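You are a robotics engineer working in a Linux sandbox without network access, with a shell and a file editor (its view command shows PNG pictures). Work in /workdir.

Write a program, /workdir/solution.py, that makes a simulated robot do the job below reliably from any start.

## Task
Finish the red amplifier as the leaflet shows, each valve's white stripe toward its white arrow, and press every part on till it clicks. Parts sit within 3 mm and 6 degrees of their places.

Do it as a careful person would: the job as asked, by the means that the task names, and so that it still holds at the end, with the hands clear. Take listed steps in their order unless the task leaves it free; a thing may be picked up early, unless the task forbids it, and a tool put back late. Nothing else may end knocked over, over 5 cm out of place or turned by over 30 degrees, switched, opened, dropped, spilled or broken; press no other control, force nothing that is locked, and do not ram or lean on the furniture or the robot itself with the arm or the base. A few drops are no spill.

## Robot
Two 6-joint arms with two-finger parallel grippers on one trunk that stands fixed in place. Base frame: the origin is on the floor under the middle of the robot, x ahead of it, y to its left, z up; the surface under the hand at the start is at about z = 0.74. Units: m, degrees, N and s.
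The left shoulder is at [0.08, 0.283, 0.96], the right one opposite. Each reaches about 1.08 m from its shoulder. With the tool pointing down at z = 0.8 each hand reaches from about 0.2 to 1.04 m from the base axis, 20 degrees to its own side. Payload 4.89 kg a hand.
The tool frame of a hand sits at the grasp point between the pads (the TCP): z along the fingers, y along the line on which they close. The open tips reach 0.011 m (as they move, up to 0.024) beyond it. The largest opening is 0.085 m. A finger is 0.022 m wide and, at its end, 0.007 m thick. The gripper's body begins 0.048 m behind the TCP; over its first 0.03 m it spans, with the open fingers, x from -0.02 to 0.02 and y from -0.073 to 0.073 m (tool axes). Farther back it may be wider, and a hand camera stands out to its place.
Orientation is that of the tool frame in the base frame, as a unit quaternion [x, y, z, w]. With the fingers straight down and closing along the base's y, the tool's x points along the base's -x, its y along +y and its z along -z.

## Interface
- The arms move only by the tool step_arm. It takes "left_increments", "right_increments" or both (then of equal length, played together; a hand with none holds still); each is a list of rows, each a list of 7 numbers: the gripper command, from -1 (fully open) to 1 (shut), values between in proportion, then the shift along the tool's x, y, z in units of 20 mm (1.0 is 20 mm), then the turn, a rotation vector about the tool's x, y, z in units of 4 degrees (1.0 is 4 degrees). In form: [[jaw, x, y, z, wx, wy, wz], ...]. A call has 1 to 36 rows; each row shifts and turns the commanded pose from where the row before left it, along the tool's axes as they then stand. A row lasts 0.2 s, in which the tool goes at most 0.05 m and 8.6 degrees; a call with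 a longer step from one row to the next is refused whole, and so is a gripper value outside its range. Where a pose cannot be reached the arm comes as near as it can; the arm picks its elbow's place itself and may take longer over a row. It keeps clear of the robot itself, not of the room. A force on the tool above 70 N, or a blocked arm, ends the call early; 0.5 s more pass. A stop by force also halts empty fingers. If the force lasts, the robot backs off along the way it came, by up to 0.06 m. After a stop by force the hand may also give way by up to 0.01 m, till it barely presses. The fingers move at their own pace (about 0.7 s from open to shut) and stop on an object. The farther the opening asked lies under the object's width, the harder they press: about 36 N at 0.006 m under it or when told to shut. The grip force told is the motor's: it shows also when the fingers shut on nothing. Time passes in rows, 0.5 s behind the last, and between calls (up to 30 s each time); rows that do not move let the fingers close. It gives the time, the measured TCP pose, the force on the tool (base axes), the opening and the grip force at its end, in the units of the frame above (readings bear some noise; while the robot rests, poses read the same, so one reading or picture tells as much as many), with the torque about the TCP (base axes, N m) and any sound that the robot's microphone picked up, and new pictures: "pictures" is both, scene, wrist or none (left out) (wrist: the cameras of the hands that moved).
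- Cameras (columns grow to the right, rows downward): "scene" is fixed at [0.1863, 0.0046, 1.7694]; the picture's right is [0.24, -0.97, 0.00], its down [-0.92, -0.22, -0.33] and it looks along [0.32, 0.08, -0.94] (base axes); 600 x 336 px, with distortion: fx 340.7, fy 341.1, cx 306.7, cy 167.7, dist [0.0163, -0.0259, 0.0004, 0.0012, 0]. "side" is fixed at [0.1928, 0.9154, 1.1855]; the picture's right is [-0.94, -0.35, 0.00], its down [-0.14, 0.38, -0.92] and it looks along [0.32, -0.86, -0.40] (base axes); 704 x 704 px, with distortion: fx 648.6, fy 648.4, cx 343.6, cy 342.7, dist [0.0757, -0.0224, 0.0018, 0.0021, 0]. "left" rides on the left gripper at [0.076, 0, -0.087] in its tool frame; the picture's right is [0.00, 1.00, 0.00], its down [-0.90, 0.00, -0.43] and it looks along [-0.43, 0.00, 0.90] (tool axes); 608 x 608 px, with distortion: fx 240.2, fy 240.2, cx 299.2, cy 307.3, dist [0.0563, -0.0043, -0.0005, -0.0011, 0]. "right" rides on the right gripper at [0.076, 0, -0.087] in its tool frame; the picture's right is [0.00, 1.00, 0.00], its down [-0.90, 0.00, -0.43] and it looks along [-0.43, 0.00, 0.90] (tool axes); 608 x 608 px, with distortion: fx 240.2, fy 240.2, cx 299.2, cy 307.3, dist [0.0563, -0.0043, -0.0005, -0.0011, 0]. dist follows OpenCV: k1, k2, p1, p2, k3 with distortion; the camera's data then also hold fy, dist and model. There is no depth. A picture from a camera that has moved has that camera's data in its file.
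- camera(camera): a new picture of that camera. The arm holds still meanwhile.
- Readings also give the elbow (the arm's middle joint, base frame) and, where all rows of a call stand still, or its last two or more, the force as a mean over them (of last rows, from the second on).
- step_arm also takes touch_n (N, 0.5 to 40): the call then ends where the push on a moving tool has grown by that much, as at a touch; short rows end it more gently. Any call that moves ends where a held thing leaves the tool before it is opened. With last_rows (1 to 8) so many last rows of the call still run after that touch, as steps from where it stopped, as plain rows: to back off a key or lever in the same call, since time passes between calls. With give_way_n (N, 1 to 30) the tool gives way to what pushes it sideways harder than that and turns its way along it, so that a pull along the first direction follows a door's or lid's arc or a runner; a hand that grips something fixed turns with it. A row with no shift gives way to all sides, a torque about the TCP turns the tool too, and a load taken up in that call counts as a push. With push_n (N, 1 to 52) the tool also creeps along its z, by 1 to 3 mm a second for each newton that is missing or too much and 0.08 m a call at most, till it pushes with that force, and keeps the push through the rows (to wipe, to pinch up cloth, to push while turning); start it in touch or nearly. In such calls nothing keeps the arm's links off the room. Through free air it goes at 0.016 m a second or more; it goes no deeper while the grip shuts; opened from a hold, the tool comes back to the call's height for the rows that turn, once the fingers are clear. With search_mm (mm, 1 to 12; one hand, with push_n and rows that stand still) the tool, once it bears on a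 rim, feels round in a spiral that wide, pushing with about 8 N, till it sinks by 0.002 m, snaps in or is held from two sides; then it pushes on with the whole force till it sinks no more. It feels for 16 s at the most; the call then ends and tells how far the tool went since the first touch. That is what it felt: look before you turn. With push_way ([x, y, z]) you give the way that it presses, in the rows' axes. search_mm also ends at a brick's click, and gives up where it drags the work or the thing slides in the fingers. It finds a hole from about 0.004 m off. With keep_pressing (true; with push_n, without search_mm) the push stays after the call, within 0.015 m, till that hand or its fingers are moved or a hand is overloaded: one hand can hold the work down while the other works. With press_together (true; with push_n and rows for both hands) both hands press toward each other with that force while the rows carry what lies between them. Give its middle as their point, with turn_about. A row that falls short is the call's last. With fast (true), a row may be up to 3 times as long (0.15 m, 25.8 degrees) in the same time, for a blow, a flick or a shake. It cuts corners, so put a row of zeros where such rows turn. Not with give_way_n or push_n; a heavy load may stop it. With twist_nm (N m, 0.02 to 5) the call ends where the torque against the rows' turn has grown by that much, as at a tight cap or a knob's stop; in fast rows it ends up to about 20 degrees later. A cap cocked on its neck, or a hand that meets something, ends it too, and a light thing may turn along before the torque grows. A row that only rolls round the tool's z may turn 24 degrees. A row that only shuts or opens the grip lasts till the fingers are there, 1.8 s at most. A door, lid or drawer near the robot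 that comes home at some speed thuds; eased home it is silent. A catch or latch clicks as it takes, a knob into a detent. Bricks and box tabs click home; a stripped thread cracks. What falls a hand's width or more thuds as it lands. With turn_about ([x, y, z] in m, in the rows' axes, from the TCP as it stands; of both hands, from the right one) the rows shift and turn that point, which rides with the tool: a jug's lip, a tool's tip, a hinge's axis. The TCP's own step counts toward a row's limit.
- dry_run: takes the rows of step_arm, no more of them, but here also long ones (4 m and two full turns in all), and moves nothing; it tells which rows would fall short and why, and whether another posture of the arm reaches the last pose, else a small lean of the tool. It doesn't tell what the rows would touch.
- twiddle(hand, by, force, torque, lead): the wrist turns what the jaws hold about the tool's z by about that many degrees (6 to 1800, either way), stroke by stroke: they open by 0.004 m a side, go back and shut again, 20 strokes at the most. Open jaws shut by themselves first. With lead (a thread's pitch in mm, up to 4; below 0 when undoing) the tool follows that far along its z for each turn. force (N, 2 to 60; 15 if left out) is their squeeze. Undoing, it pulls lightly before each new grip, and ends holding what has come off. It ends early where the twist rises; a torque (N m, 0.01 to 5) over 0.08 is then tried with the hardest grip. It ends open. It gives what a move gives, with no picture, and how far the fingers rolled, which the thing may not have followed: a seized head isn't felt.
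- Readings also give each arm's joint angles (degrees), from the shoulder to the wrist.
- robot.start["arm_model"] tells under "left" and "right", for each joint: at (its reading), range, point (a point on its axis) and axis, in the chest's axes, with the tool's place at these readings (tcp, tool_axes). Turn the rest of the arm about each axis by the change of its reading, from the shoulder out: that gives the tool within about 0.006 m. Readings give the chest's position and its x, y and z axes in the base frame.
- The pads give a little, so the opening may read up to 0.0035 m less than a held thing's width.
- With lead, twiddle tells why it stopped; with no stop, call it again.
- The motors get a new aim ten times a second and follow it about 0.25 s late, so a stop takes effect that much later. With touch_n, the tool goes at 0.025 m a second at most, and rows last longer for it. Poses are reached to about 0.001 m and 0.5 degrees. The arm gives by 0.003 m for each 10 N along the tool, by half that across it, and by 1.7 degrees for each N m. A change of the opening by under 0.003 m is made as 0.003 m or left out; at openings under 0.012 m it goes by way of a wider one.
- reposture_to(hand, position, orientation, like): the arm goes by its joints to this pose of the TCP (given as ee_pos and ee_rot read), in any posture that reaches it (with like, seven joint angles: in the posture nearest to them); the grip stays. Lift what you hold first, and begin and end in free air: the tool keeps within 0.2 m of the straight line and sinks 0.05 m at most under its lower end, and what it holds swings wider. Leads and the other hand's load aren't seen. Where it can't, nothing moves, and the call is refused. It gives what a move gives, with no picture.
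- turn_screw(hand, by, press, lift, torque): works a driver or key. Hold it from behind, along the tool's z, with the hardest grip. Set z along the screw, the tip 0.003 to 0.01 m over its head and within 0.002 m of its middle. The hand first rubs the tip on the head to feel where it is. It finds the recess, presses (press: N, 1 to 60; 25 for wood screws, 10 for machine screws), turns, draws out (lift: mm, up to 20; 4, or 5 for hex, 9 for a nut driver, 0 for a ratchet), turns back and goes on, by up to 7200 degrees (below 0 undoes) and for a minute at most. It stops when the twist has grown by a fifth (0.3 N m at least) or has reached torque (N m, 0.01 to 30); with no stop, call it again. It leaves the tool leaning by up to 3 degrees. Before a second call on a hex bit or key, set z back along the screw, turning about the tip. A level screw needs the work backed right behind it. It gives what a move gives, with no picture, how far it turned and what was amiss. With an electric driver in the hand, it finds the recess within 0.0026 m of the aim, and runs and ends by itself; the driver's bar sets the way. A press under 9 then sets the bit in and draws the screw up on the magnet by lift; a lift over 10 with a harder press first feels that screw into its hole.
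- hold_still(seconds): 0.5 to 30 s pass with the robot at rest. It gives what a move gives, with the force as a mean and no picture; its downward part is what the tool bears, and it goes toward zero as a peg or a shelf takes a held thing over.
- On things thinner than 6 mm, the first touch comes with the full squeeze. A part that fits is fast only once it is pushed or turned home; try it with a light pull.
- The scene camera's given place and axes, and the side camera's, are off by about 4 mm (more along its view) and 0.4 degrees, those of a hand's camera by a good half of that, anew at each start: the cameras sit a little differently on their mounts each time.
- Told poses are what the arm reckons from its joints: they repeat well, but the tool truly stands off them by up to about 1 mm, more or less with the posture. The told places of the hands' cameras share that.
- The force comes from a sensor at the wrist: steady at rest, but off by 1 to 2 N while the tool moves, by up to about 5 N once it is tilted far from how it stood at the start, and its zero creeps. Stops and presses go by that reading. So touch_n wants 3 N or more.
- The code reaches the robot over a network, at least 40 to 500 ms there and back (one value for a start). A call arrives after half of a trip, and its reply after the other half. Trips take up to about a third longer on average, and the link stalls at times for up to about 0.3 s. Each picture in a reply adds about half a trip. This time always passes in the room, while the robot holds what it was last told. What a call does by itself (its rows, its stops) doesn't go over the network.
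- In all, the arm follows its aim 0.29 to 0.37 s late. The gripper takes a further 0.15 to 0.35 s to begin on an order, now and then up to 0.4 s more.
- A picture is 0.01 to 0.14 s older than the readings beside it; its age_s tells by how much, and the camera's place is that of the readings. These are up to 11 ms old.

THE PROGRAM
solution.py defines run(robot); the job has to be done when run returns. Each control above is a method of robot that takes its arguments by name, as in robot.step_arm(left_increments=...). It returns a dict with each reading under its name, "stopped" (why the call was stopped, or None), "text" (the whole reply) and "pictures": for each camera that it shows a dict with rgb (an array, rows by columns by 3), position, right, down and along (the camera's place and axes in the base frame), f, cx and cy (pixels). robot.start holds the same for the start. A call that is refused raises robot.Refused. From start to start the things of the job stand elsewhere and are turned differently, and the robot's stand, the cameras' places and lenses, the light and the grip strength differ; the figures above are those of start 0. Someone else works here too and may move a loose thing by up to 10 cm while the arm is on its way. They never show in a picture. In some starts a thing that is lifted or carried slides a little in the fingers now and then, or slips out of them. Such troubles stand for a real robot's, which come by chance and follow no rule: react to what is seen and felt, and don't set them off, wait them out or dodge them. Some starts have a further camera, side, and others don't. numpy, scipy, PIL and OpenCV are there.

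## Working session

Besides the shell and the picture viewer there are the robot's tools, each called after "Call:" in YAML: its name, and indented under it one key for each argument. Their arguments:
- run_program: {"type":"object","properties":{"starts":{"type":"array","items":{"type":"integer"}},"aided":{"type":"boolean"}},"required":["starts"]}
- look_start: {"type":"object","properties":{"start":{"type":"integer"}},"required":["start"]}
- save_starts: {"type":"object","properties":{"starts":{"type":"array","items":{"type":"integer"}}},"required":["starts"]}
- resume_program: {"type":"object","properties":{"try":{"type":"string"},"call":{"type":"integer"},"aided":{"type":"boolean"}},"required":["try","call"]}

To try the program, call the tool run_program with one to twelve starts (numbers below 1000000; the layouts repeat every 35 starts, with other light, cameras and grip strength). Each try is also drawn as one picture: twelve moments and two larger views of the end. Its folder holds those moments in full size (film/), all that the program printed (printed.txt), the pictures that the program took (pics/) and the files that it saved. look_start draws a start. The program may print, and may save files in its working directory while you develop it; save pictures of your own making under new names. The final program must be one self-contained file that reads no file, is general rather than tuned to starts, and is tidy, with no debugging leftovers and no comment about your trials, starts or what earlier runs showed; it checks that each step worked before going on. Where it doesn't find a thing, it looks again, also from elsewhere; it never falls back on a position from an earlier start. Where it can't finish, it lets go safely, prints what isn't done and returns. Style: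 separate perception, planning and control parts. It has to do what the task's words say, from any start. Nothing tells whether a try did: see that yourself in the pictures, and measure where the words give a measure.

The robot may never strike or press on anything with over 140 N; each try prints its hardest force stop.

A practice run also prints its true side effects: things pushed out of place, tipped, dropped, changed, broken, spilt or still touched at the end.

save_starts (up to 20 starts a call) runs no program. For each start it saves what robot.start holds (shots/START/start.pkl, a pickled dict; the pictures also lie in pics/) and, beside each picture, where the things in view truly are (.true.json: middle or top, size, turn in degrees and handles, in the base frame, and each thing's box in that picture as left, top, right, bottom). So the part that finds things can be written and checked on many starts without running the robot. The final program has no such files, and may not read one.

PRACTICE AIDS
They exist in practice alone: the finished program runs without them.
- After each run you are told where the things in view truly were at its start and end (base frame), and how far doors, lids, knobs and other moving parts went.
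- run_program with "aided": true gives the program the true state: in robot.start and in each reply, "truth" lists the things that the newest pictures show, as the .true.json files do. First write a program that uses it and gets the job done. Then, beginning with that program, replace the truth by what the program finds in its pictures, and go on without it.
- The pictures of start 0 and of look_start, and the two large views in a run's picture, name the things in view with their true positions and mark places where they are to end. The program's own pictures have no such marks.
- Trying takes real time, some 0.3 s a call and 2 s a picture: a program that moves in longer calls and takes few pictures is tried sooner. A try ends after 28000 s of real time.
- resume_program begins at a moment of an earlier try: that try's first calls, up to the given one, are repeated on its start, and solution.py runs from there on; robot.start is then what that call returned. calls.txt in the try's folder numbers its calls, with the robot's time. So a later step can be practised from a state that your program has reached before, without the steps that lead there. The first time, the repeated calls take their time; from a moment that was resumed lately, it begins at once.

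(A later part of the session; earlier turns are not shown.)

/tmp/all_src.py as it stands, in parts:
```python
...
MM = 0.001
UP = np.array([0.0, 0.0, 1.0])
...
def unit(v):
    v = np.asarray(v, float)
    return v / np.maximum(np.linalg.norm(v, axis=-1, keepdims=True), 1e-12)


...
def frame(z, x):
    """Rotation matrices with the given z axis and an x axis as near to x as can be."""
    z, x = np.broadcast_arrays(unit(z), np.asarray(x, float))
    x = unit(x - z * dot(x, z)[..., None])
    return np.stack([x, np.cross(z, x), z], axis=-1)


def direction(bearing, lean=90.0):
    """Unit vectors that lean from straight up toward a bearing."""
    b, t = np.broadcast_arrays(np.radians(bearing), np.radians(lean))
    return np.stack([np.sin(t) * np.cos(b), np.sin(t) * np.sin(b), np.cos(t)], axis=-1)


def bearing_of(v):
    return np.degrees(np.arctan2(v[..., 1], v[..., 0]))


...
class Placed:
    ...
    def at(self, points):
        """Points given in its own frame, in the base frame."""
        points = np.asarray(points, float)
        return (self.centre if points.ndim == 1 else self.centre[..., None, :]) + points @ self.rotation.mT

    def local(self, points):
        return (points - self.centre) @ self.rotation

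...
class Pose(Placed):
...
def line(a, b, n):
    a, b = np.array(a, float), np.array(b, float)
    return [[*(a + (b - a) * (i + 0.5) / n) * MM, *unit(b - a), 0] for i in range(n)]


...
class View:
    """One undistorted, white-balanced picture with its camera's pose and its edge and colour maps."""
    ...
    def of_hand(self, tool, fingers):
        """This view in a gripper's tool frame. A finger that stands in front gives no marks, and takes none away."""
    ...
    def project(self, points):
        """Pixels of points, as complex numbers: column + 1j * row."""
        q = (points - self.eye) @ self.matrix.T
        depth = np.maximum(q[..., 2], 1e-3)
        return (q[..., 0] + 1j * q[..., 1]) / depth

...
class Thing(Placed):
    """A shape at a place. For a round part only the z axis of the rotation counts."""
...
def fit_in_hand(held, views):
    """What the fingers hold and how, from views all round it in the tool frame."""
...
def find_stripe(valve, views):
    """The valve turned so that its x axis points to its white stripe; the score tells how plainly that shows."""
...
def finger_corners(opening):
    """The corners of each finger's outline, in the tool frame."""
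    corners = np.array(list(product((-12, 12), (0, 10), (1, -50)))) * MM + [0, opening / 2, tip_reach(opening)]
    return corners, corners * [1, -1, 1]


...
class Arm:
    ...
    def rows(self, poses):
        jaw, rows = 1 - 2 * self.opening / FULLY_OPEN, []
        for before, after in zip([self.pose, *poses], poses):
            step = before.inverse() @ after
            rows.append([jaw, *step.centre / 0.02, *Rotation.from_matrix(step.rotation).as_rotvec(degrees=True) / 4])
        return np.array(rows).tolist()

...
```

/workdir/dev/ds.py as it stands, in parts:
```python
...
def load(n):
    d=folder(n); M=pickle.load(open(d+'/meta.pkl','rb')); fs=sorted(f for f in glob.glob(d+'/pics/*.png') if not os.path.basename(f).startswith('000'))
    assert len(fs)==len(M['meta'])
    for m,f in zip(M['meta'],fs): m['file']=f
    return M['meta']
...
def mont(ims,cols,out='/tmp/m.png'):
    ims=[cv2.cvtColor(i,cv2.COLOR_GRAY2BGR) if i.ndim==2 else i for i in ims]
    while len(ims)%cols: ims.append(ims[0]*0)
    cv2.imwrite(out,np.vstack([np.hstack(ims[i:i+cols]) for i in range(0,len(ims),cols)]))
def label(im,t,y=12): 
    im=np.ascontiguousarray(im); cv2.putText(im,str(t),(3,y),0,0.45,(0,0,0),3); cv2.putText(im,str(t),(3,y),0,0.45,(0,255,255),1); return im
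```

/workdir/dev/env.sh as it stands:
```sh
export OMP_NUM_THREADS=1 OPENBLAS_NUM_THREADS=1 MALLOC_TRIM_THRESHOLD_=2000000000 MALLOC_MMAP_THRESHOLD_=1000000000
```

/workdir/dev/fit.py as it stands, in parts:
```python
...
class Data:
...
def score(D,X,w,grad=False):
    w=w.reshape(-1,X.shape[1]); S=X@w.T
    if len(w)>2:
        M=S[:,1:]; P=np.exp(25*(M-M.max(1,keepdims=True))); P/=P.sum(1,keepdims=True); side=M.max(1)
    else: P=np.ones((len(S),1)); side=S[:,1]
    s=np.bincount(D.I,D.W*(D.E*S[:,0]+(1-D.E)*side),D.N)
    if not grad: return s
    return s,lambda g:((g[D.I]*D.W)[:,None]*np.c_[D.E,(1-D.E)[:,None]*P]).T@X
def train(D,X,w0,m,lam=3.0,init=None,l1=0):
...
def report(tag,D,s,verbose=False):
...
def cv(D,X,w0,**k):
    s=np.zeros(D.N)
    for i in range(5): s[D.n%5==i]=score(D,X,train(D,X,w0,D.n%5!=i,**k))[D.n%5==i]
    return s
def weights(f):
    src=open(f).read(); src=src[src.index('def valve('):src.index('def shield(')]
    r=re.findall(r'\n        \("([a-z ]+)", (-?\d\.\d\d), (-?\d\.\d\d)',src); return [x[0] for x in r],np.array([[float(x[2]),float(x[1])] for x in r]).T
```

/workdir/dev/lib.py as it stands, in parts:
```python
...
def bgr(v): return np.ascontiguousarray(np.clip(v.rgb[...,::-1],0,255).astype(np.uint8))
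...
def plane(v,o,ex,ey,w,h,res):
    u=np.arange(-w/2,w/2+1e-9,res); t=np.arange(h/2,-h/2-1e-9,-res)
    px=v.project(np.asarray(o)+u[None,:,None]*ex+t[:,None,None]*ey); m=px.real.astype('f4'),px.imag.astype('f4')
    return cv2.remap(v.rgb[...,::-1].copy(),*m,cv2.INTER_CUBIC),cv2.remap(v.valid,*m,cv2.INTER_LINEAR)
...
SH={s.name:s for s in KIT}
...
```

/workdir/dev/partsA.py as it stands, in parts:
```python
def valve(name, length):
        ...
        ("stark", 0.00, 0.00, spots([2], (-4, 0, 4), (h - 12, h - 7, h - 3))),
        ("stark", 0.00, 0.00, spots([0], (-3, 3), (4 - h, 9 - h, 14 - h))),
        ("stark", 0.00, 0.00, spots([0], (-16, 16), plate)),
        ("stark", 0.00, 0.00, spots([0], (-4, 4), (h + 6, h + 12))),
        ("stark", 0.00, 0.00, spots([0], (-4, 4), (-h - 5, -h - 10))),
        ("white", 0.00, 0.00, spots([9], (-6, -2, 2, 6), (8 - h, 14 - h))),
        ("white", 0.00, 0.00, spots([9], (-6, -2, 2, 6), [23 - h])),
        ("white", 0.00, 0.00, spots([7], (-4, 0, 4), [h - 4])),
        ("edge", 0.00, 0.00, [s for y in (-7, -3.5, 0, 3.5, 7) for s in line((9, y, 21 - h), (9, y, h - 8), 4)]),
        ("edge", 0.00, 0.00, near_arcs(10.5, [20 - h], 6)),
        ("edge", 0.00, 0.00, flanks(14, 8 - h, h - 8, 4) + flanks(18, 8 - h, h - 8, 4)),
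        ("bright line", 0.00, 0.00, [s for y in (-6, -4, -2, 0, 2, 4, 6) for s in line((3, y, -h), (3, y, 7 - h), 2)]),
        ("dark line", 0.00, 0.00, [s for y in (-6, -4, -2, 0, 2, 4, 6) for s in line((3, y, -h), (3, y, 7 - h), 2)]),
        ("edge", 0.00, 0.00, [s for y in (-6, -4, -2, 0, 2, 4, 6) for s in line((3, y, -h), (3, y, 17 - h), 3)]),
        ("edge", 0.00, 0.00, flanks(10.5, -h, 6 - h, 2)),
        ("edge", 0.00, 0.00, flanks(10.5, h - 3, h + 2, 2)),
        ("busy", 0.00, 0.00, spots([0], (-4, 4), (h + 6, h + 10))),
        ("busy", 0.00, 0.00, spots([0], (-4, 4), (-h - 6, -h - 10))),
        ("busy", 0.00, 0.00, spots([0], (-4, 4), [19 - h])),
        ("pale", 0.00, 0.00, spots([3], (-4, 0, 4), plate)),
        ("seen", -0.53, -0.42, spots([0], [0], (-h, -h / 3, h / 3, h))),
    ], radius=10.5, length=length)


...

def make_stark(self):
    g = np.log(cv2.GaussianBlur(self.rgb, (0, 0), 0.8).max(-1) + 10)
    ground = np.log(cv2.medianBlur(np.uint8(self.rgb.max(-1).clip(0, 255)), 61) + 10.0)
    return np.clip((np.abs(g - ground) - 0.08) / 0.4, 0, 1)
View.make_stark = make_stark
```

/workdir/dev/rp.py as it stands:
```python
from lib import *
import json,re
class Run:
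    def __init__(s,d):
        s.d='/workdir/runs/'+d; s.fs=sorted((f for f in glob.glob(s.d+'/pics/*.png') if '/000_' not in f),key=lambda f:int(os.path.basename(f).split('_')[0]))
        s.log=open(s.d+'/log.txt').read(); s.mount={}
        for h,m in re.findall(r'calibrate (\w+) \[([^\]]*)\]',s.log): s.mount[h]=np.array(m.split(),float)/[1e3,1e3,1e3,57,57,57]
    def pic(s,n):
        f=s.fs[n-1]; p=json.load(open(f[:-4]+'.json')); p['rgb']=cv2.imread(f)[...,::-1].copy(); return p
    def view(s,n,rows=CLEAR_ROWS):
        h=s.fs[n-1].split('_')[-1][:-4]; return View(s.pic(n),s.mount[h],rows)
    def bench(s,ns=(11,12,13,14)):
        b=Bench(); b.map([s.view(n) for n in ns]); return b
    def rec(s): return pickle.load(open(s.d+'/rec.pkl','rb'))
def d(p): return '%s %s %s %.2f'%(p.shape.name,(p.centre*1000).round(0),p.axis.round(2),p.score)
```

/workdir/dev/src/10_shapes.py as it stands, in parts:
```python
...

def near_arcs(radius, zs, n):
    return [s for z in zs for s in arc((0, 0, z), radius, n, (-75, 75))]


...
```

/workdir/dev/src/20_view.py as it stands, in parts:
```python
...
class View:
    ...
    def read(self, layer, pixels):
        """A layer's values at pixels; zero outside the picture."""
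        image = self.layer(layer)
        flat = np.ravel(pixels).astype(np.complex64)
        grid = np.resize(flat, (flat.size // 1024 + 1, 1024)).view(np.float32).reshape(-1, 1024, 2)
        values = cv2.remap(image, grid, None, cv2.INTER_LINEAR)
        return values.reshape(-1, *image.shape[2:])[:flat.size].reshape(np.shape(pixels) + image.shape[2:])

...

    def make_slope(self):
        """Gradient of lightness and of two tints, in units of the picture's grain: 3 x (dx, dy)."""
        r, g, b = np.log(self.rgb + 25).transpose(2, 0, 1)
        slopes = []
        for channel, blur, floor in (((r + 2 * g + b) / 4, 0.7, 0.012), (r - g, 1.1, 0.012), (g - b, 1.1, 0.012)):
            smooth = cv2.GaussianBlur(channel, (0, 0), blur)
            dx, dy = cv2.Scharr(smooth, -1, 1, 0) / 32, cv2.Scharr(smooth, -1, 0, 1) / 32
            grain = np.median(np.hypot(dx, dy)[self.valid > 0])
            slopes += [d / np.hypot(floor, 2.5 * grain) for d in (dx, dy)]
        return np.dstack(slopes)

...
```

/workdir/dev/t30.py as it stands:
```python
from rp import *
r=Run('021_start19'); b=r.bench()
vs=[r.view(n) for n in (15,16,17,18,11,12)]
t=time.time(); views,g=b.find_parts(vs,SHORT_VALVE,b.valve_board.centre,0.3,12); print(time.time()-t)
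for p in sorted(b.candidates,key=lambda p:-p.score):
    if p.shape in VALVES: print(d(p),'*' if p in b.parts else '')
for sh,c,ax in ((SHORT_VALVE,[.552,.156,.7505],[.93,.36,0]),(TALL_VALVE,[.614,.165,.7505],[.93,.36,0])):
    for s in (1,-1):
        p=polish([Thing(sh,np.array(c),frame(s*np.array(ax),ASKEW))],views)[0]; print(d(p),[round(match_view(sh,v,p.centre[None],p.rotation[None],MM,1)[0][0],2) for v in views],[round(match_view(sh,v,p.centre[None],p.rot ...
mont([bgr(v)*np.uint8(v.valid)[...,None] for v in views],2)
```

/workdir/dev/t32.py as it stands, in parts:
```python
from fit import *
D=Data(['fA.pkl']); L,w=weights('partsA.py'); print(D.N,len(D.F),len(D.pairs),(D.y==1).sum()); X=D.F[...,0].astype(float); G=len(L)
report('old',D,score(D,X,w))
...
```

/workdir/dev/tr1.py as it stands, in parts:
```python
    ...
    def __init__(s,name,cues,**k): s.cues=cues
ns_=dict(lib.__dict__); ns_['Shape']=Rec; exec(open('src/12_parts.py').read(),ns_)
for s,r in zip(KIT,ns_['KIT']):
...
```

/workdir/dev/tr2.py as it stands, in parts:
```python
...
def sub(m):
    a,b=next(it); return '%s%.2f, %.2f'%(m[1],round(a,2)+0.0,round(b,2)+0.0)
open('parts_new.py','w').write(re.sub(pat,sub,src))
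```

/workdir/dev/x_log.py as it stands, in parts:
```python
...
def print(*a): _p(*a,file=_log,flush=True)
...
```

```bash
cd /workdir/dev; cat > t33.py <<'E'
from fit import *
D=Data(['fA.pkl']); L,w=weights('partsA.py'); X=D.F[...,0].astype(float); G=len(L)
for lam,l1 in((3,0),(1,0),(3,2),(2,3),(1,3)):
    report('lam %s l1 %s'%(lam,l1),D,cv(D,X,w,lam=lam,l1=l1))
W=train(D,X,w,D.n>0,lam=2,l1=3); report('fit',D,score(D,X,W),1)
for g in range(G): print(g,L[g],w[::-1,g],W[::-1,g])
E
. ./env.sh; time python t33.py
```

```text
lam 3 l1 0 | far pos [0.13 0.25 0.36 0.63] bg [0.3  0.37] oth [0.16 0.38] marg [0.19 0.21 0.21 0.28] | near pos [0.33 0.48 0.57 0.81] bg [-0.01  0.04] oth [0.13 0.3 ] marg [0.17 0.17 0.24 0.43]
lam 1 l1 0 | far pos [0.12 0.22 0.39 0.68] bg [0.27 0.36] oth [0.17 0.46] marg [0.22 0.22 0.23 0.3 ] | near pos [0.33 0.48 0.62 0.89] bg [-0.02  0.05] oth [0.08 0.31] marg [0.16 0.2  0.24 0.51]
lam 3 l1 2 | far pos [0.12 0.26 0.36 0.57] bg [0.27 0.36] oth [0.13 0.31] marg [0.15 0.16 0.16 0.19] | near pos [0.35 0.41 0.53 0.73] bg [-0.   0.1] oth [0.16 0.27] marg [0.12 0.19 0.21 0.33]
lam 2 l1 3 | far pos [0.1  0.24 0.36 0.56] bg [0.29 0.36] oth [0.12 0.31] marg [0.13 0.14 0.14 0.18] | near pos [0.35 0.39 0.51 0.71] bg [0.02 0.12] oth [0.16 0.26] marg [0.11 0.18 0.2  0.31]
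lam 1 l1 3 | far pos [0.1  0.25 0.37 0.56] bg [0.3  0.37] oth [0.12 0.34] marg [0.12 0.13 0.13 0.18] | near pos [0.36 0.39 0.52 0.72] bg [0.01 0.14] oth [0.15 0.26] marg [0.11 0.17 0.19 0.32]
fit | far pos [0.24 0.33 0.4  0.58] bg [0.18 0.31] oth [0.12 0.26] marg [0.16 0.17 0.22 0.25] | near pos [0.42 0.44 0.56 0.73] bg [-0.01  0.11] oth [0.14 0.25] marg [0.12 0.23 0.26 0.35]
  low (124, 'far', np.int64(1), np.int64(0), True, np.float64(-0.01150390024108206), 'short valve') 0.24
  low (108, 'far', np.int64(1), np.int64(1), True, np.float64(0.06914885907839446), 'tall valve') 0.31
  low (124, 'far', np.int64(1), np.int64(1), True, np.float64(-0.03500428968369903), 'tall valve') 0.32
  low (128, 'far', np.int64(1), np.int64(2), True, np.float64(0.9999953221619511), 'tall valve') 0.34
  low (108, 'far', np.int64(1), np.int64(0), True, np.float64(0.016815432424176078), 'short valve') 0.36
  low (138, 'far', np.int64(1), np.int64(1), True, np.float64(0.014897046263534634), 'tall valve') 0.36
  low (115, 'far', np.int64(1), np.int64(2), True, np.float64(-0.07571912034556413), 'tall valve') 0.36
  low (138, 'far', np.int64(1), np.int64(2), True, np.float64(0.9998456523911183), 'tall valve') 0.38
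  marg (138, "('left', 8)", np.int64(1), np.int64(2), True, np.float64(0.9999085104341913), 'tall valve') 0.44 0.12
  marg (138, 'far', np.int64(1), np.int64(1), True, np.float64(0.014897046263534634), 'tall valve') 0.36 0.16
  marg (112, 'far', np.int64(1), np.int64(0), True, np.float64(-0.02465975903224943), 'short valve') 0.58 0.17
  marg (124, 'far', np.int64(1), np.int64(1), True, np.float64(-0.03500428968369903), 'tall valve') 0.32 0.22
  marg (108, 'far', np.int64(1), np.int64(1), True, np.float64(0.06914885907839446), 'tall valve') 0.31 0.22
  marg (110, 'far', np.int64(1), np.int64(1), True, np.float64(0.9997434104537709), 'tall valve') 0.38 0.22
  marg (127, "('left', 0)", np.int64(1), np.int64(1), True, np.float64(0.9999807398881776), 'tall valve') 0.60 0.23
  marg (128, 'far', np.int64(1), np.int64(2), True, np.float64(0.9999953221619511), 'tall valve') 0.34 0.25
0 edge [0.22 0.25] [0.34 0.26]
1 edge [0.54 0.28] [0.63 0.09]
2 edge [0.19 0.24] [0.25 0.18]
3 edge [0.1  0.43] [-0.07  0.84]
4 edge [0.18 0.13] [0.29 0.16]
5 edge [0.26 0.08] [0.29 0.03]
6 edge [ 0.07 -0.04] [ 0.12 -0.02]
7 edge [0.35 0.33] [0.65 0.33]
8 edge [0.16 0.09] [ 0.21 -0.07]
9 edge [0.39 0.17] [0.48 0.16]
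10 edge [-0.1   0.07] [-0.11 -0.06]
11 edge [-0.16 -0.13] [-0. -0.]
12 edge [-0.18 -0.13] [-0.06 -0.01]
13 bright line [0.27 0.06] [ 0.13 -0.07]
14 bright line [0.16 0.13] [0.13 0.13]
15 bright line [0.22 0.05] [0.59 0.17]
16 edge [0.06 0.05] [0.02 0.01]
17 dark line [-0.02 -0.03] [-0.05 -0.  ]
18 dark line [0.02 0.  ] [-0. -0.]
19 dark [0.12 0.08] [-0. -0.]
20 dark [0.15 0.27] [0.06 0.1 ]
21 dark [-0.14 -0.08] [-0.22 -0.13]
22 dark [-0.02 -0.1 ] [-0. -0.]
23 dark [-0.23 -0.08] [-0.03 -0.04]
24 white [ 0.21 -0.01] [ 0.11 -0.03]
25 white [-0.18 -0.13] [-0.21 -0.06]
26 busy [0.21 0.18] [0.42 0.27]
27 busy [0.19 0.18] [0.4  0.38]
28 busy [0.15 0.09] [0.46 0.4 ]
29 busy [-0.12 -0.07] [-0.11 -0.  ]
30 tinted [-0.18 -0.01] [-0.41  0.04]
31 tinted [-0.02 -0.11] [ 0.01 -0.08]
32 stark [0. 0.] [ 0.06 -0.02]
33 stark [0. 0.] [0.25 0.15]
34 stark [0. 0.] [ 0.05 -0.01]
35 stark [0. 0.] [-0.01  0.  ]
36 stark [0. 0.] [-0.29  0.12]
37 stark [0. 0.] [-0.16  0.  ]
38 white [0. 0.] [-0.25 -0.14]
39 white [0. 0.] [-0. -0.]
40 white [0. 0.] [0.17 0.05]
41 edge [0. 0.] [0.33 0.11]
42 edge [0. 0.] [0.27 0.02]
43 edge [0. 0.] [-0. -0.]
44 bright line [0. 0.] [ 0.01 -0.  ]
45 dark line [0. 0.] [0.24 0.06]
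46 edge [0. 0.] [0. 0.]
47 edge [0. 0.] [-0.02  0.02]
48 edge [0. 0.] [-0.15  0.01]
49 busy [0. 0.] [-0.26  0.22]
50 busy [0. 0.] [-0.01 -0.  ]
51 busy [0. 0.] [-0.07  0.1 ]
52 pale [0. 0.] [-0.05 -0.05]
53 seen [-0.53 -0.42] [-0.93 -0.69]
real	0m6.602s
user	0m6.502s
sys	0m0.097s
```

```bash
cd /workdir/dev; cat > t34.py <<'E'
from fit import *
D=Data(['fA.pkl']); L,w=weights('partsA.py'); X=D.F[...,0].astype(float)
keep=[0,1,2,3,4,5,6,7,8,9,42,10,41,12,48,13,14,15,45,20,21,33,36,37,24,40,38,25,26,27,28,29,49,30,53]
report('cv',D,cv(D,X[:,keep],w[:,keep],lam=3))
W=train(D,X[:,keep],w[:,keep],D.n>0,lam=3); report('fit',D,score(D,X[:,keep],W))
src=open('partsA.py').read(); a=src.index('        ("edge"',src.index('def valve(')); b=src.index('    ], radius=10.5'); rows=src[a:b].splitlines()
new=[re.sub(r'-?\d\.\d\d, -?\d\.\d\d','%.2f, %.2f'%(round(W[1,i],2)+0.,round(W[0,i],2)+0.),rows[g],1) for i,g in enumerate(keep)]
s=open('src/12_parts.py').read(); a=s.index('        ("edge"',s.index('def valve(')); b=s.index('    ], radius=10.5')
s=s[:a]+'\n'.join(new)+'\n'+s[b:]
s=s.replace('[s for y in (-7, -3.5, 0, 3.5, 7) for s in line((9, y, 21 - h), (9, y, h - 8), 4)]','hatch(9, 7, 5, 21 - h, h - 8, 4)').replace('[s for y in (-6, -4, -2, 0, 2, 4, 6) for s in line((3, y, -h), (3, y, 7 - h), 2)]','hatch(3, 6, 7, -h, 7 - h, 2)')
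s=s.replace('def near_arcs(','''def hatch(x, half_width, count, z0, z1, n):
    return [s for y in np.linspace(-half_width, half_width, count) for s in line((x, y, z0), (x, y, z1), n)]


def near_arcs(''',1)
open('src/12_parts.py','w').write(s); print('\n'.join(new))
v=open('src/20_view.py').read()
v=v.replace('''    def make_slope(self):''','''    def make_stark(self):
        """How much lighter or darker each pixel is than the ground round it."""
        light = cv2.GaussianBlur(self.rgb, (0, 0), 0.8).max(-1).clip(0, 255)
        ground = cv2.medianBlur(np.uint8(light), 61)
        return np.clip((np.abs(np.log((light + 10) / (ground + 10.0))) - 0.08) / 0.4, 0, 1)

    def make_slope(self):''')
open('src/20_view.py','w').write(v)
E
. ./env.sh; cp src/12_parts.py parts_old.py; python t34.py; python t30.py; cat t21.py
```

```text
cv | far pos [0.15 0.26 0.39 0.61] bg [0.31 0.34] oth [0.18 0.33] marg [0.18 0.19 0.19 0.24] | near pos [0.31 0.48 0.59 0.82] bg [-0.01  0.08] oth [0.14 0.27] marg [0.15 0.2  0.2  0.4 ]
fit | far pos [0.27 0.34 0.43 0.63] bg [0.21 0.26] oth [0.14 0.29] marg [0.21 0.22 0.23 0.28] | near pos [0.41 0.46 0.61 0.82] bg [-0.02  0.06] oth [0.11 0.25] marg [0.15 0.25 0.3  0.42]
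        ("edge", 0.40, 0.40, flanks(10.5, 8 - h, h - 8, 8)),
        ("edge", 0.77, 0.22, flanks(10.3, h - 7.5, h - 3, 2, 2.5) + flanks(7.8, h - 3, h, 2, 5.5)),
        ("edge", 0.33, 0.30, near_arcs(10, [h - 7.5], 6)),
        ("edge", 0.03, 0.89, far_arc(10.3, h - 7.5, 6)),
        ("edge", 0.33, 0.28, flanks(6.3, 19 - h, h - 16, 4)),
        ("edge", 0.35, 0.08, flanks(5.8, 1 - h, 17 - h, 3)),
        ("edge", 0.15, -0.05, flanks(2, 1 - h, 17 - h, 3)),
        ("edge", 0.71, 0.42, near_arcs(10, [7 - h], 6)),
        ("edge", 0.36, -0.01, near_arcs(6, [-h], 4)),
        ("edge", 0.52, 0.26, near_arcs(9.3, [19 - h], 4)),
        ("edge", 0.34, 0.10, near_arcs(10.5, [20 - h], 6)),
        ("edge", -0.28, -0.17, near_arcs(9, plate, 2)),
        ("edge", 0.42, 0.21, [s for y in (-7, -3.5, 0, 3.5, 7) for s in line((9, y, 21 - h), (9, y, h - 8), 4)]),
        ("edge", -0.22, -0.15, flanks(10.5, -h - 16, -h - 3, 2) + flanks(6, -h - 16, -h - 3, 2)),
        ("edge", -0.26, -0.03, flanks(10.5, h - 3, h + 2, 2)),
        ("bright line", 0.26, -0.08, near_arcs(9.3, [18 - h], 6)),
        ("bright line", 0.19, 0.25, near_arcs(9.3, [h - 15], 6)),
        ("bright line", 0.60, 0.23, flanks(5.5, 1 - h, 17 - h, 3) + flanks(2, 1 - h, 17 - h, 3)),
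        ("dark line", 0.31, 0.16, [s for y in (-6, -4, -2, 0, 2, 4, 6) for s in line((3, y, -h), (3, y, 7 - h), 2)]),
        ("dark", 0.08, 0.21, spots([2], (-5, 0, 5), (h - 6, h - 3))),
        ("dark", -0.24, -0.24, spots([0], (-3, 3), (4 - h, 9 - h, 14 - h))),
        ("stark", 0.31, 0.21, spots([2], (-4, 0, 4), (h - 12, h - 7, h - 3))),
        ("stark", -0.28, 0.12, spots([0], (-4, 4), (h + 6, h + 12))),
        ("stark", -0.18, -0.02, spots([0], (-4, 4), (-h - 5, -h - 10))),
        ("white", 0.21, -0.12, spots([9], (-6, -2, 2, 6), np.linspace(22 - h, h - 8, 3))),
        ("white", 0.22, 0.12, spots([7], (-4, 0, 4), [h - 4])),
        ("white", -0.31, -0.27, spots([9], (-6, -2, 2, 6), (8 - h, 14 - h))),
        ("white", -0.39, -0.18, spots([0], (-17, 17), plate) + spots([0], (-4, 4), (h + 10, -h - 7))),
        ("busy", 0.57, 0.45, spots([0], (-4, 4), (4 - h, 12 - h))),
        ("busy", 0.47, 0.50, spots([0], (-4, 4), (h - 12, h - 4))),
        ("busy", 0.58, 0.51, spots([0], (-4, 4), plate)),
        ("busy", -0.38, -0.11, spots([0], (-20, 20), plate) + spots([0], (-4, 4), (h + 13, -h - 10))),
        ("busy", -0.28, 0.24, spots([0], (-4, 4), (h + 6, h + 10))),
        ("tinted", -0.48, -0.03, spots([0], (-3, 3), plate)),
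        ("seen", -1.25, -1.01, spots([0], [0], (-h, -h / 3, h / 3, h))),
from lib import *
ims=[]
for r,n in (('019_start19',124),('019_start5',110)):
  S=pickle.load(open(f'/workdir/runs/{r}/shots.pkl','rb'))
  for i in range(0,len(S),4):
    s=S[i]; shape=SH[s['name']]; held=Thing(shape,*s['held']); t=time.time()
    vs=[View(x['pic']).of_hand(Pose(*x['tool']),finger_corners(2*shape.radius)) for x in S[i:i+4]]
    p=fit_in_hand(held,vs)
    print(r,shape.name,'->',p.shape.name,'%.2f'%p.score,(p.centre*1000).round(1),(held.centre*1000).round(1),np.degrees(p.axis[:2]).round(1),p.axis[2].round(1),'shift',((vs[0].eye-vs[0].told[0])@vs[0].axes*1000).round(1)[0],'%.1fs'%(time.time()-t))
    if shape in VALVES:
        q=find_stripe(p,vs); print('    stripe',bearing_of(q.rotation[:,0]),q.score)
    if shape in KNOBS:
        o=View(s['own'],rows=480).of_hand(Pose(*s['tool']),[]); print('   hole',hole_contrast(p,vs+[o]),hole_contrast(flipped(p),vs+[o]))
    for v in vs:
        im=cv2.resize(bgr(v)*(0.6+0.4*v.valid[...,None]),None,fx=2,fy=2,interpolation=2).clip(0,255).astype('u1'); draw(im,v,p,k=2); ims.append(im[200:540,510:690])
mont(ims[:12]+ims[20:32],8)/workdir/dev/t34.py:7: DeprecationWarning: 'count' is passed as positional argument
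  new=[re.sub(r'-?\d\.\d\d, -?\d\.\d\d','%.2f, %.2f'%(round(W[1,i],2)+0.,round(W[0,i],2)+0.),rows[g],1) for i,g in enumerate(keep)]
Traceback (most recent call last):
  File "/workdir/dev/t30.py", line 1, in <module>
    from rp import *
  File "/workdir/dev/rp.py", line 1, in <module>
    from lib import *
  File "/workdir/dev/lib.py", line 4, in <module>
    exec(compile(_src,'/tmp/all_src.py','exec'))
    ~~~~^^^^^^^^^^^^^^^^^^^^^^^^^^^^^^^^^^^^^^^^
  File "/tmp/all_src.py", line 302, in <module>
    SHORT_VALVE, TALL_VALVE = valve("short valve", 49), valve("tall valve", 71)
                              ~~~~~^^^^^^^^^^^^^^^^^^^
  File "/tmp/all_src.py", line 228, in valve
    ("edge", 0.42, 0.21, hatch(9, 7, 5, 21 - h, h - 8, 4)),
                         ^^^^^
NameError: name 'hatch' is not defined. Did you mean: 'hash'?
```

```bash
cd /workdir/dev; head -20 src/12_parts.py; tail -22 src/10_shapes.py | grep -n "def "; python - <<'E'
for f in ('src/10_shapes.py','src/12_parts.py'):
    s=open(f).read()
    if 'def near_arcs(' in s and 'def hatch' not in s:
        s=s.replace('def near_arcs(','''def hatch(x, half_width, count, z0, z1, n):
    return [s for y in np.linspace(-half_width, half_width, count) for s in line((x, y, z0), (x, y, z1), n)]


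def near_arcs(''',1); open(f,'w').write(s)
E
. ./env.sh; python t30.py; python t21.py
```

```text
def valve(name, length):
    h = length / 2
    plate = np.linspace(22 - h, h - 19, 4)
    return Shape(name, [
        ("edge", 0.40, 0.40, flanks(10.5, 8 - h, h - 8, 8)),
        ("edge", 0.77, 0.22, flanks(10.3, h - 7.5, h - 3, 2, 2.5) + flanks(7.8, h - 3, h, 2, 5.5)),
        ("edge", 0.33, 0.30, near_arcs(10, [h - 7.5], 6)),
        ("edge", 0.03, 0.89, far_arc(10.3, h - 7.5, 6)),
        ("edge", 0.33, 0.28, flanks(6.3, 19 - h, h - 16, 4)),
        ("edge", 0.35, 0.08, flanks(5.8, 1 - h, 17 - h, 3)),
        ("edge", 0.15, -0.05, flanks(2, 1 - h, 17 - h, 3)),
        ("edge", 0.71, 0.42, near_arcs(10, [7 - h], 6)),
        ("edge", 0.36, -0.01, near_arcs(6, [-h], 4)),
        ("edge", 0.52, 0.26, near_arcs(9.3, [19 - h], 4)),
        ("edge", 0.34, 0.10, near_arcs(10.5, [20 - h], 6)),
        ("edge", -0.28, -0.17, near_arcs(9, plate, 2)),
        ("edge", 0.42, 0.21, hatch(9, 7, 5, 21 - h, h - 8, 4)),
        ("edge", -0.22, -0.15, flanks(10.5, -h - 16, -h - 3, 2) + flanks(6, -h - 16, -h - 3, 2)),
        ("edge", -0.26, -0.03, flanks(10.5, h - 3, h + 2, 2)),
        ("bright line", 0.26, -0.08, near_arcs(9.3, [18 - h], 6)),
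11:def flanks(radius, z0, z1, n, taper=0.0):
15:def near_arcs(radius, zs, n):
19:def far_arc(radius, z, n):
13.953226327896118
tall valve [632. 310. 752.] [ 0.18  0.98 -0.01] 0.76 *
tall valve [632. 310. 751.] [0.18 0.98 0.01] 0.74 
tall valve [613. 166. 752.] [ 0.93  0.37 -0.03] 0.34 *
tall valve [615. 162. 750.] [ 0.9   0.43 -0.05] 0.26 
short valve [551. 156. 751.] [0.93 0.36 0.03] 0.18 *
short valve [631. 322. 750.] [0.29 0.95 0.1 ] 0.16 
tall valve [616. 168. 753.] [-0.92 -0.39 -0.04] 0.13 
short valve [639. 321. 752.] [-0.19  0.98 -0.07] 0.10 
short valve [551. 156. 751.] [0.93 0.36 0.02] 0.18 [np.float32(0.01), np.float32(0.68), np.float32(0.24), np.float32(0.32), np.float32(0.13), np.float32(-0.09)] [np.float64(3.34), np.float64(3.54), np.float64(3.0), np.float64(2.87), np.float64(2.24), np.float64(2.11)]
short valve [554. 157. 746.] [-0.91 -0.29  0.31] -0.14 [np.float32(0.11), np.float32(-0.01), np.float32(-0.65), np.float32(-0.09), np.float32(-0.11), np.float32(0.09)] [np.float64(3.29), np.float64(3.49), np.float64(2.97), np.float64(2.83), np.float64(2.22), np.float64(2.09)]
tall valve [613. 166. 751.] [ 0.93  0.36 -0.03] 0.33 [np.float32(-1.15), np.float32(0.27), np.float32(0.68), np.float32(-0.1), np.float32(0.3), np.float32(0.36)] [np.float64(0.0), np.float64(3.51), np.float64(3.03), np.float64(0.71), np.float64(2.27), np.float64(2.02)]
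tall valve [616. 167. 749.] [-0.92 -0.38  0.1 ] 0.10 [np.float32(-0.25), np.float32(-0.38), np.float32(0.35), np.float32(0.15), np.float32(0.47), np.float32(0.13)] [np.float64(0.0), np.float64(3.49), np.float64(3.01), np.float64(0.51), np.float64(2.26), np.float64(1.97)]
019_start19 short valve -> short valve 0.30 [ 0.4  0.  26.9] [ 1.  -0.8 25.4] [0.1 0. ] -1.0 shift -1.3 1.9s
    stripe 102.99999279259617 44.542800330362255
019_start19 tall valve -> tall valve 0.51 [-0.4  0.  30. ] [ 0.4 -0.4 28.5] [-0.1  0. ] -1.0 shift -1.3 1.9s
    stripe 175.99999563263347 83.1440830361087
019_start19 short shield -> short shield 0.31 [-0.2  0.  30.5] [ 0.4 -0.2 29.5] [0. 0.] -1.0 shift -1.3 1.6s
019_start19 tall shield -> tall shield 0.41 [-0.8  0.  36. ] [-0.9 -0.4 35.5] [0.2 0. ] -1.0 shift -1.6 1.6s
019_start19 tall shield -> tall shield 0.39 [-0.8  0.  30.9] [ 0.7 -1.  29.9] [-0.6  0. ] -1.0 shift -1.3 1.6s
019_start19 tone knob -> tone knob 0.09 [ 0.8  0.  22.8] [ 0.1 -0.2 24.8] [-0.1  0. ] -1.0 shift 2.1 0.9s
   hole 1.3164827 0.25
019_start5 short valve -> short valve 0.46 [ 0.1  0.  31.7] [-0.2  1.3 31.2] [0.4 0. ] -1.0 shift -2.6 1.7s
    stripe 42.00057391903214 44.848636997215436
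019_start5 short shield -> short shield 0.16 [ 0.   0.  30.8] [-0.4  0.2 30.3] [0.3 0. ] -1.0 shift -2.6 1.5s
019_start5 tall shield -> tall shield 0.09 [ 0.   0.  34.3] [ 0.3  0.5 34.3] [-0.3  0. ] -1.0 shift -2.6 1.5s
019_start5 tall shield -> tall shield 0.08 [ 0.6  0.  31. ] [-0.2  1.1 29. ] [0.5 0. ] -1.0 shift -2.4 1.5s
```

```bash
cd /workdir/dev; grep -n "inspect\|pick\|hand_over" ../runs/021_start5/log.txt | cut -c1-170 | head -14; cat > t35.py <<'E'
from rp import *
r=Run('021_start5'); R=r.rec(); ims=[]
def hv(r,x):
    out=[]
    for told,info in x['views']:
        v=View(r.pic(info['n']),info['mount']); eye,axes=v.eye,v.axes
        tool=Pose(None,axes@told[1].T); tool.centre=eye-tool.rotation@told[0]
        out.append(v.of_hand(tool,finger_corners(2*SH[x['prior'][0]].radius-0.002)))
    return out
if __name__=='__main__':
  for x in R:
    if 'valve' not in x['out'][0] or x['out'][2][2,2]>-0.9: continue
    vs=hv(r,x); p=fit_in_hand(Thing(SH[x['prior'][0]],*x['prior'][1:]),vs); q=find_stripe(p,vs); print([i['n'] for _,i in x['views']],d(p),bearing_of(q.rotation[:,0]),q.score,[round(bearing_of(v.eye)) for v in vs])
    for v in vs:
        im=cv2.resize(bgr(v)*(0.6+0.4*v.valid[...,None]),None,fx=3,fy=3,interpolation=2).clip(0,255).astype('u1')
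        for a in (-19,19):
            for z in (20.5*MM-p.shape.length/2,p.shape.length/2-0.015):
                c=v.project(q.at(10.6*MM*direction(a)+z*UP))*3+1+1j; cv2.circle(im,(int(c.real),int(c.imag)),2,(0,0,255),-1)
        ims.append(im[400:730,760:1040])
  mont(ims,4)
E
. ./env.sh; python t35.py
```

```text
7:  [81-93 p21 t156] pick left grasp w21 o32 m15.7 firm axis [-0. -0. -1.] width 20.4
8:  [93-107 p25 t180] inspect left short valve [-5.2  0.  18. ] [-1.    0.   -0.03] 0.19 x90 err [ 0.3  0.3 -0.1] tilt 135 yaw -35.0
9:  [107-123 p25 t210] hand_over right short valve [-0.1  0.2 32.7] [ 0.  0. -1.] 0.19
10:  [123-136 p29 t235] inspect right short valve [-0.1  0.  32.2] [ 0.  0. -1.] 47.86 x43 err [-0.1  0.3 -0.7] tilt 45 yaw 144.0
19:  [165-177 p34 t308] pick left grasp w21 o37 m14.7 firm axis [ 0.  0. -1.] width 20.4
20:  [177-191 p38 t337] inspect left tall valve [-1.1  0.  28.5] [-0.  0. -1.] 39.98 x120 err [ 0.1  2.4 -1. ] tilt 45 yaw -148.0
29:  [219-231 p43 t414] pick left grasp w21 o37 m11.7 firm axis [-0.01  0.31 -0.95] width 20.8
30:  [231-245 p47 t437] inspect left tall valve [ 3.   0.  22.1] [1. 0. 0.] 0.31 x90 err [ 0.4  0.8 -0.5] tilt 45 yaw 127.0
31:  [245-261 p47 t462] hand_over right tall valve [-0.2  0.3 34.5] [-0. -0. -1.] 0.31
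32:  [261-274 p51 t483] inspect right tall valve [ 0.1  0.  34.5] [ 0.01  0.   -1.  ] 67.39 x155 err [ 0.1  0.2 -0.5] tilt 45 yaw 20.0
41:  [303-315 p56 t563] pick left grasp w32 o48 m17.7 firm axis [-0. -0. -1.] width 32.4
42:  [315-329 p60 t592] inspect left short shield [14.2  0.  14.3] [1. 0. 0.] 0.13 x90 err [-0.1  0.1  0.6] tilt 45 yaw 92.0
43:  [329-345 p60 t616] hand_over right short shield [ 0.7  0.4 26.8] [ 0. -0. -1.] 0.13
44:  [345-358 p64 t637] inspect right short shield [ 1.   0.  27.8] [-0.01  0.   -1.  ] 0.13 x90 err [ 0.2  1.  -1.1] tilt 45 yaw 1.0
[26, 27, 28, 29] short valve [-0.  0. 33.] [ 0.  0. -1.] 0.49 43.00021308755137 48.74907712121923 [-88, -179, 91, 1]
[35, 36, 37, 38] tall valve [-1.  0. 28.] [-0.  0. -1.] 0.45 119.99999935644725 39.984889228084114 [90, 179, -90, 0]
[48, 49, 50, 51] tall valve [ 0.  0. 34.] [ 0.01  0.   -1.  ] 0.24 154.99963179779053 67.38812517526212 [-89, -179, 90, 1]
```

View /tmp/m.png

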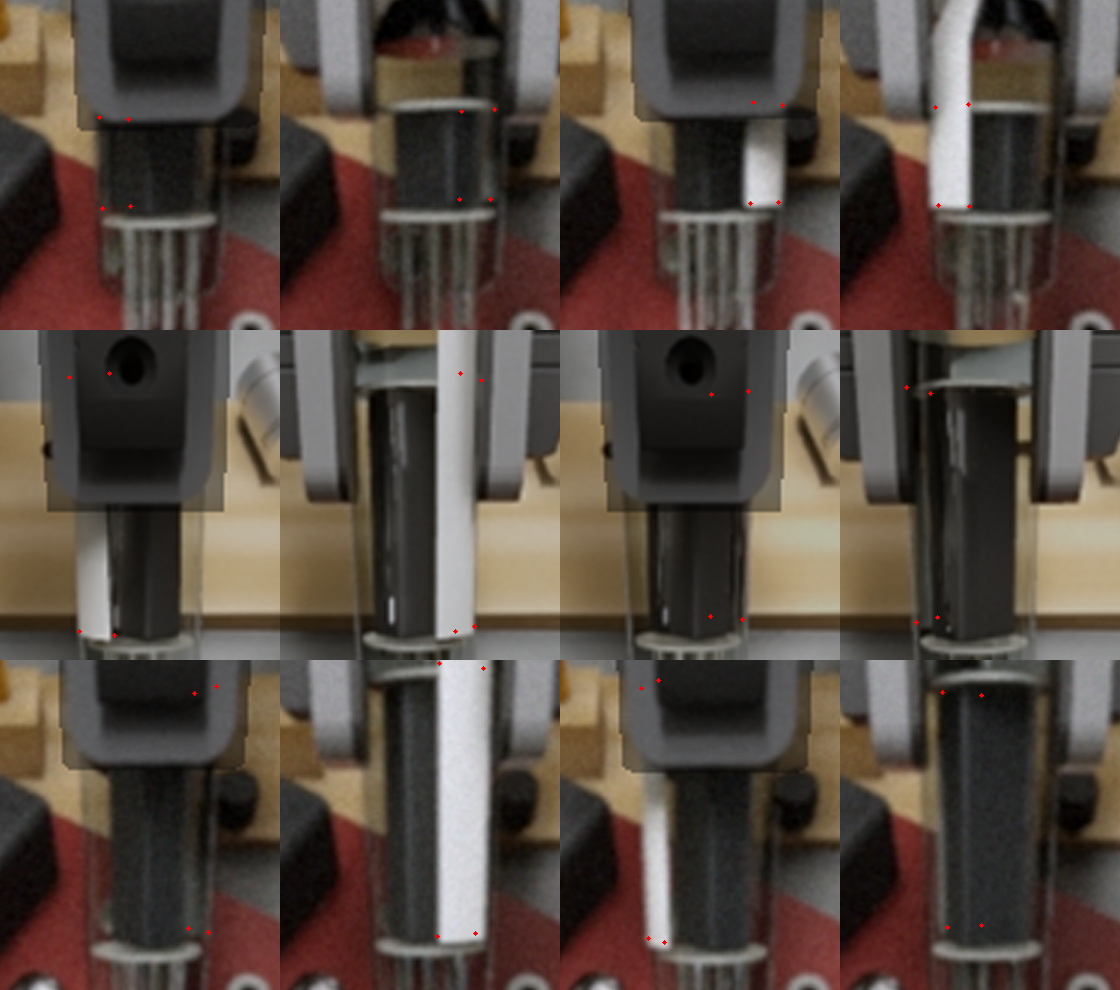

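```bash
cd /workdir/dev; cat > t36.py <<'E'
from t35 import *
S=[]
for x,t in zip([x for x in R if 'valve' in x['out'][0] and x['out'][2][2,2]<-0.9],(43,138,155)):
    vs=hv(r,x); S.append((fit_in_hand(Thing(SH[x['prior'][0]],*x['prior'][1:]),vs),vs,t))
for rr,ts in (('019_start19',(105,175)),('019_start5',(45,))):
    Z=pickle.load(open(f'/workdir/runs/{rr}/shots.pkl','rb'))
    for k,t in enumerate(ts):
        s=Z[4*k]; vs=[View(x['pic']).of_hand(Pose(*x['tool']),finger_corners(0.021)) for x in Z[4*k:4*k+4]]
        S.append((fit_in_hand(Thing(SH[s['name']],*s['held']),vs),vs,t))
if __name__=='__main__':
  ims=[]
  for p,vs,t in S:
    h=p.shape.length/2; p=replace(p,rotation=frame(p.axis,direction(t))); ang=np.arange(-90,90,0.5); zs=np.linspace(h-8,16-h,100)
    pts=p.at(10.6*MM*direction(ang)[None]+np.linspace(h-0.008,0.016-h,100)[:,None,None]*UP); row=[]
    for v in vs:
        f=bearing_of(p.local(v.eye))
        if abs(f)<90:
            px=v.project(pts); im=(v.read('light',px)).clip(0,255).astype('u1'); im=cv2.cvtColor(im,8); im[-8:,[180-50,180,180+50]]=(0,0,255); row.append(label(im,'%d %.0f'%(t,f)))
            c=v.read('clear',px)*(np.linspace(h-0.008,0.016-h,100)>0.021-h)[:,None]; L=(v.read('light',px)*c).sum(0)/np.maximum(c.sum(0),1); g=np.gradient(L)
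            print(t,round(f),ang[g.argmax()],round(g.max()),ang[g.argmin()],round(g.min()))
    ims+=(row+[row[0]*0])[:2]
  mont(ims,2)
E
. ./env.sh; python t36.py
```

```text
43 -48 -26.0 9 -86.5 -2
43 42 -24.0 2 20.5 -13
138 49 -2.5 3 32.0 -12
138 -41 -22.0 14 -79.0 -4
155 -26 -20.0 13 29.0 -6
155 64 -71.0 7 26.0 -7
105 -75 -23.5 4 45.5 -4
105 15 50.0 4 21.0 -11
175 -5 -23.0 16 22.0 -15
175 84 -72.5 6 64.5 -7
45 -46 -22.5 7 -84.0 -2
45 44 -22.5 2 22.5 -11
```

View /tmp/m.png

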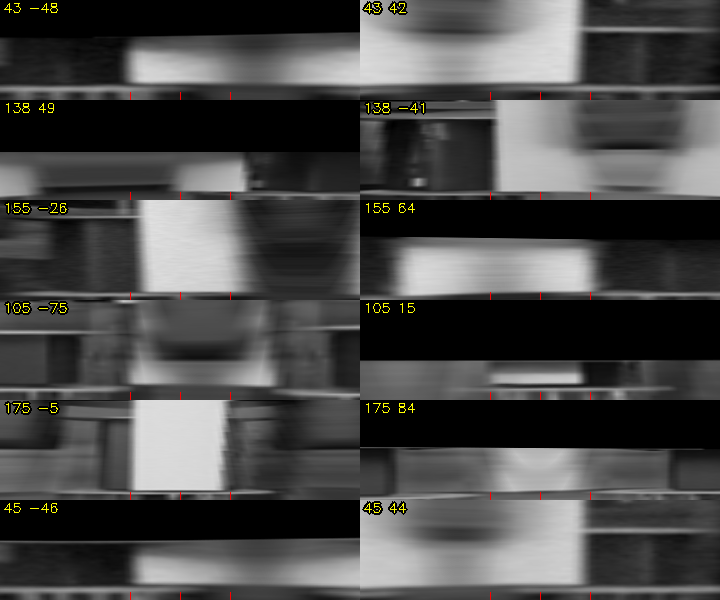

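```bash
cd /workdir/dev; cat > t37.py <<'E'
from t36 import *
ims=[]
for p,vs,t in [S[1],S[2],S[3]]:
    print(d(p),p.centre*1000,p.axis,((vs[0].eye-vs[0].told[0])@vs[0].axes*1000).round(1))
    for v in vs:
        ex=unit(np.cross([0,0,1],v.eye)); im,_=plane(v,np.array([0,0,0.03]),ex,np.array([0,0,-1.]),0.056,0.08,0.0002)
        im=im.clip(0,255).astype('u1').copy(); im[::6,140]=(0,255,0)
        for z in np.linspace(-1,1,30)*p.shape.length/2:
            for s in (-1,1):
                c=p.at(z*UP)+s*0.0105*ex; cv2.circle(im,(int(round(140+c@ex/0.0002)),int(round(200+(c[2]-0.03)/0.0002))),0,(0,0,255),-1)
        ims.append(im)
mont(ims,4)
E
. ./env.sh; python t37.py
```

```text
tall valve [-1.  0. 28.] [-0.  0. -1.] 0.45 [-1.0571  0.     28.4991] [-0.0002  0.     -1.    ] [ 0.3 -0.   0. ]
tall valve [ 0.  0. 34.] [ 0.01  0.   -1.  ] 0.24 [ 0.1003  0.     34.4713] [ 0.0058  0.     -1.    ] [ 0.4 -0.   0. ]
short valve [ 0.  0. 27.] [ 0.  0. -1.] 0.30 [ 0.3613  0.     26.9188] [ 0.0011  0.     -1.    ] [-1.3  0.  -0. ]
```

View /tmp/m.png

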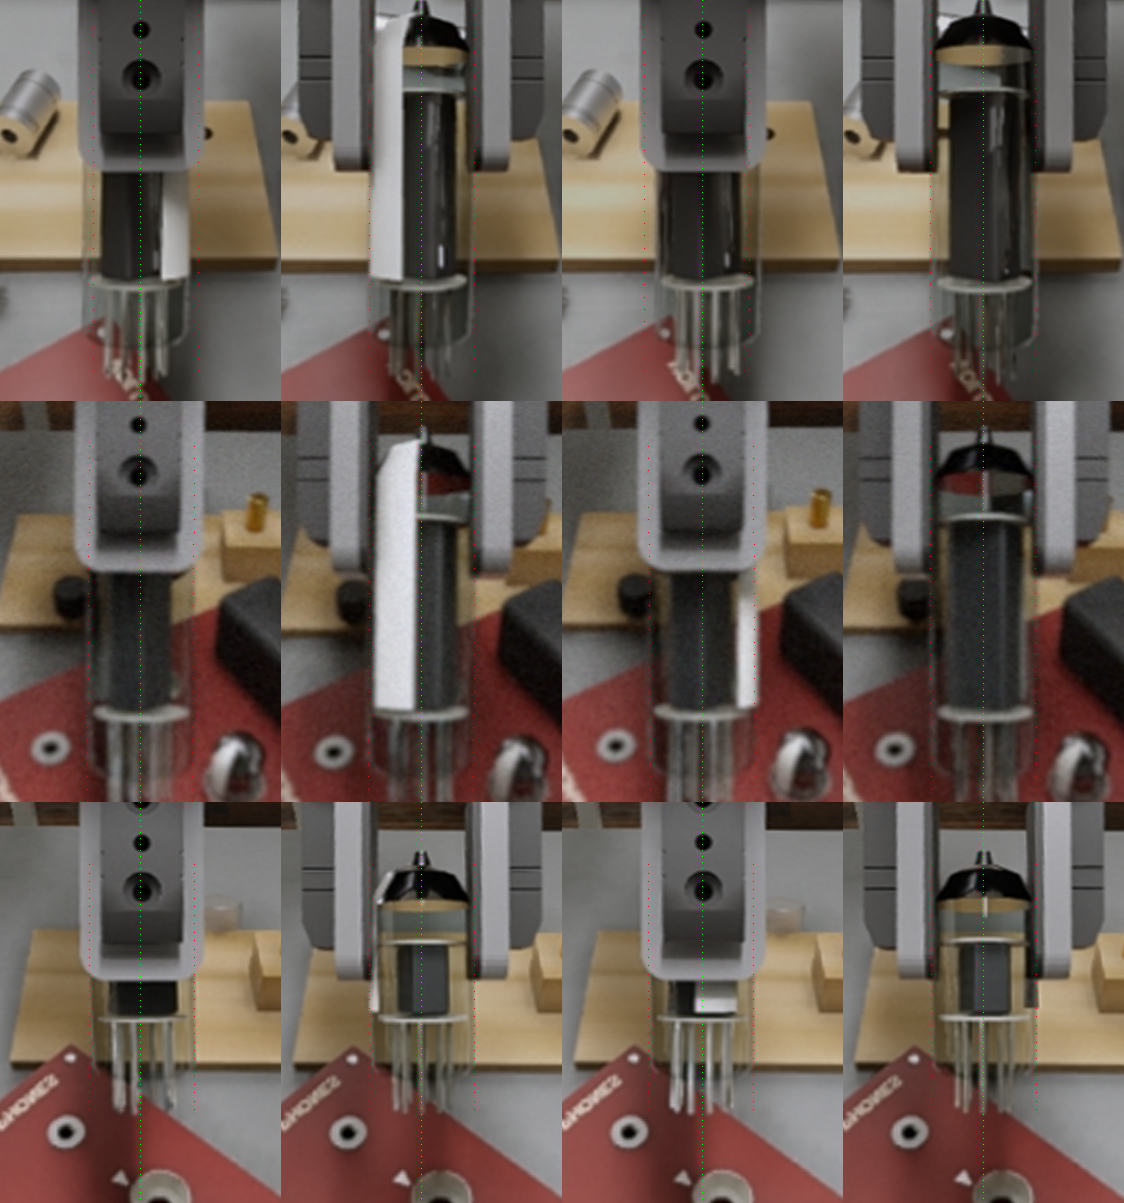

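```bash
cd /workdir/dev; cat > t38.py <<'E'
from t36 import *
def prof(views,p,xs,zs,layer,ys):
    out=[]
    for x in xs:
        m=[]
        for v in views:
            c=p.centre*[0,1,1]+[x,0,0]; ac=unit(np.cross(p.axis,v.eye-c)); pts=c+ys[:,None]*ac+zs[:,None,None]*p.axis; px=v.project(pts)
            if layer=='light': m.append(v.read('light',px))
            elif layer=='slope': s=v.read('slope',px); m.append(np.sqrt((s[...,0::2]**2).sum(-1)))
            else:
                al=(v.project(pts+MM*p.axis)-px)**2; e=v.read(layer,px); m.append(np.maximum(-(e[...,0]*al.real+e[...,1]*al.imag)/np.abs(al),0))
        out.append(m)
    return np.array(out)
im=np.full((6*150,1200,3),255,'u1')
for i,(p,vs,t) in enumerate(S):
    h=p.shape.length/2; xs=np.arange(-3,3.01,0.1)*MM; so=[v for v in vs if abs(unit(v.eye)[1])>0.3]; bt=[v for v in vs if abs(unit(v.eye)[1])<0.3]
    top=(p.centre[2]-0.026)
    zs=np.arange(8*MM-h,top,0.5*MM)
    ys=np.arange(-14,14.01,0.1)*MM
    for k,(layer,zz) in enumerate(((('blurred','edge',0.6),zs),('bright line',zs),('light',np.arange(17.5,19.6,0.5)*MM-h))):
        for vv,col in ((so[0],(255,0,0)),(so[1],(0,160,0)),(bt[0],(0,0,255)),(bt[1],(0,160,255))):
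            P=prof([vv],p,[0],zz,layer,ys)[0,0].mean(0)/(255 if layer=='light' else 1)
            cv2.polylines(im,[np.int32(np.c_[k*400+200+ys*14000,i*150+145-P*140])],0,col,1,cv2.LINE_AA)
        for y in (-10.5,-9.3,0,9.3,10.5): im[i*150+140:i*150+150,int(k*400+200+y*14)]=0
cv2.imwrite('/tmp/m.png',im)
E
. ./env.sh; python t38.py
```

```text
(no output)
```

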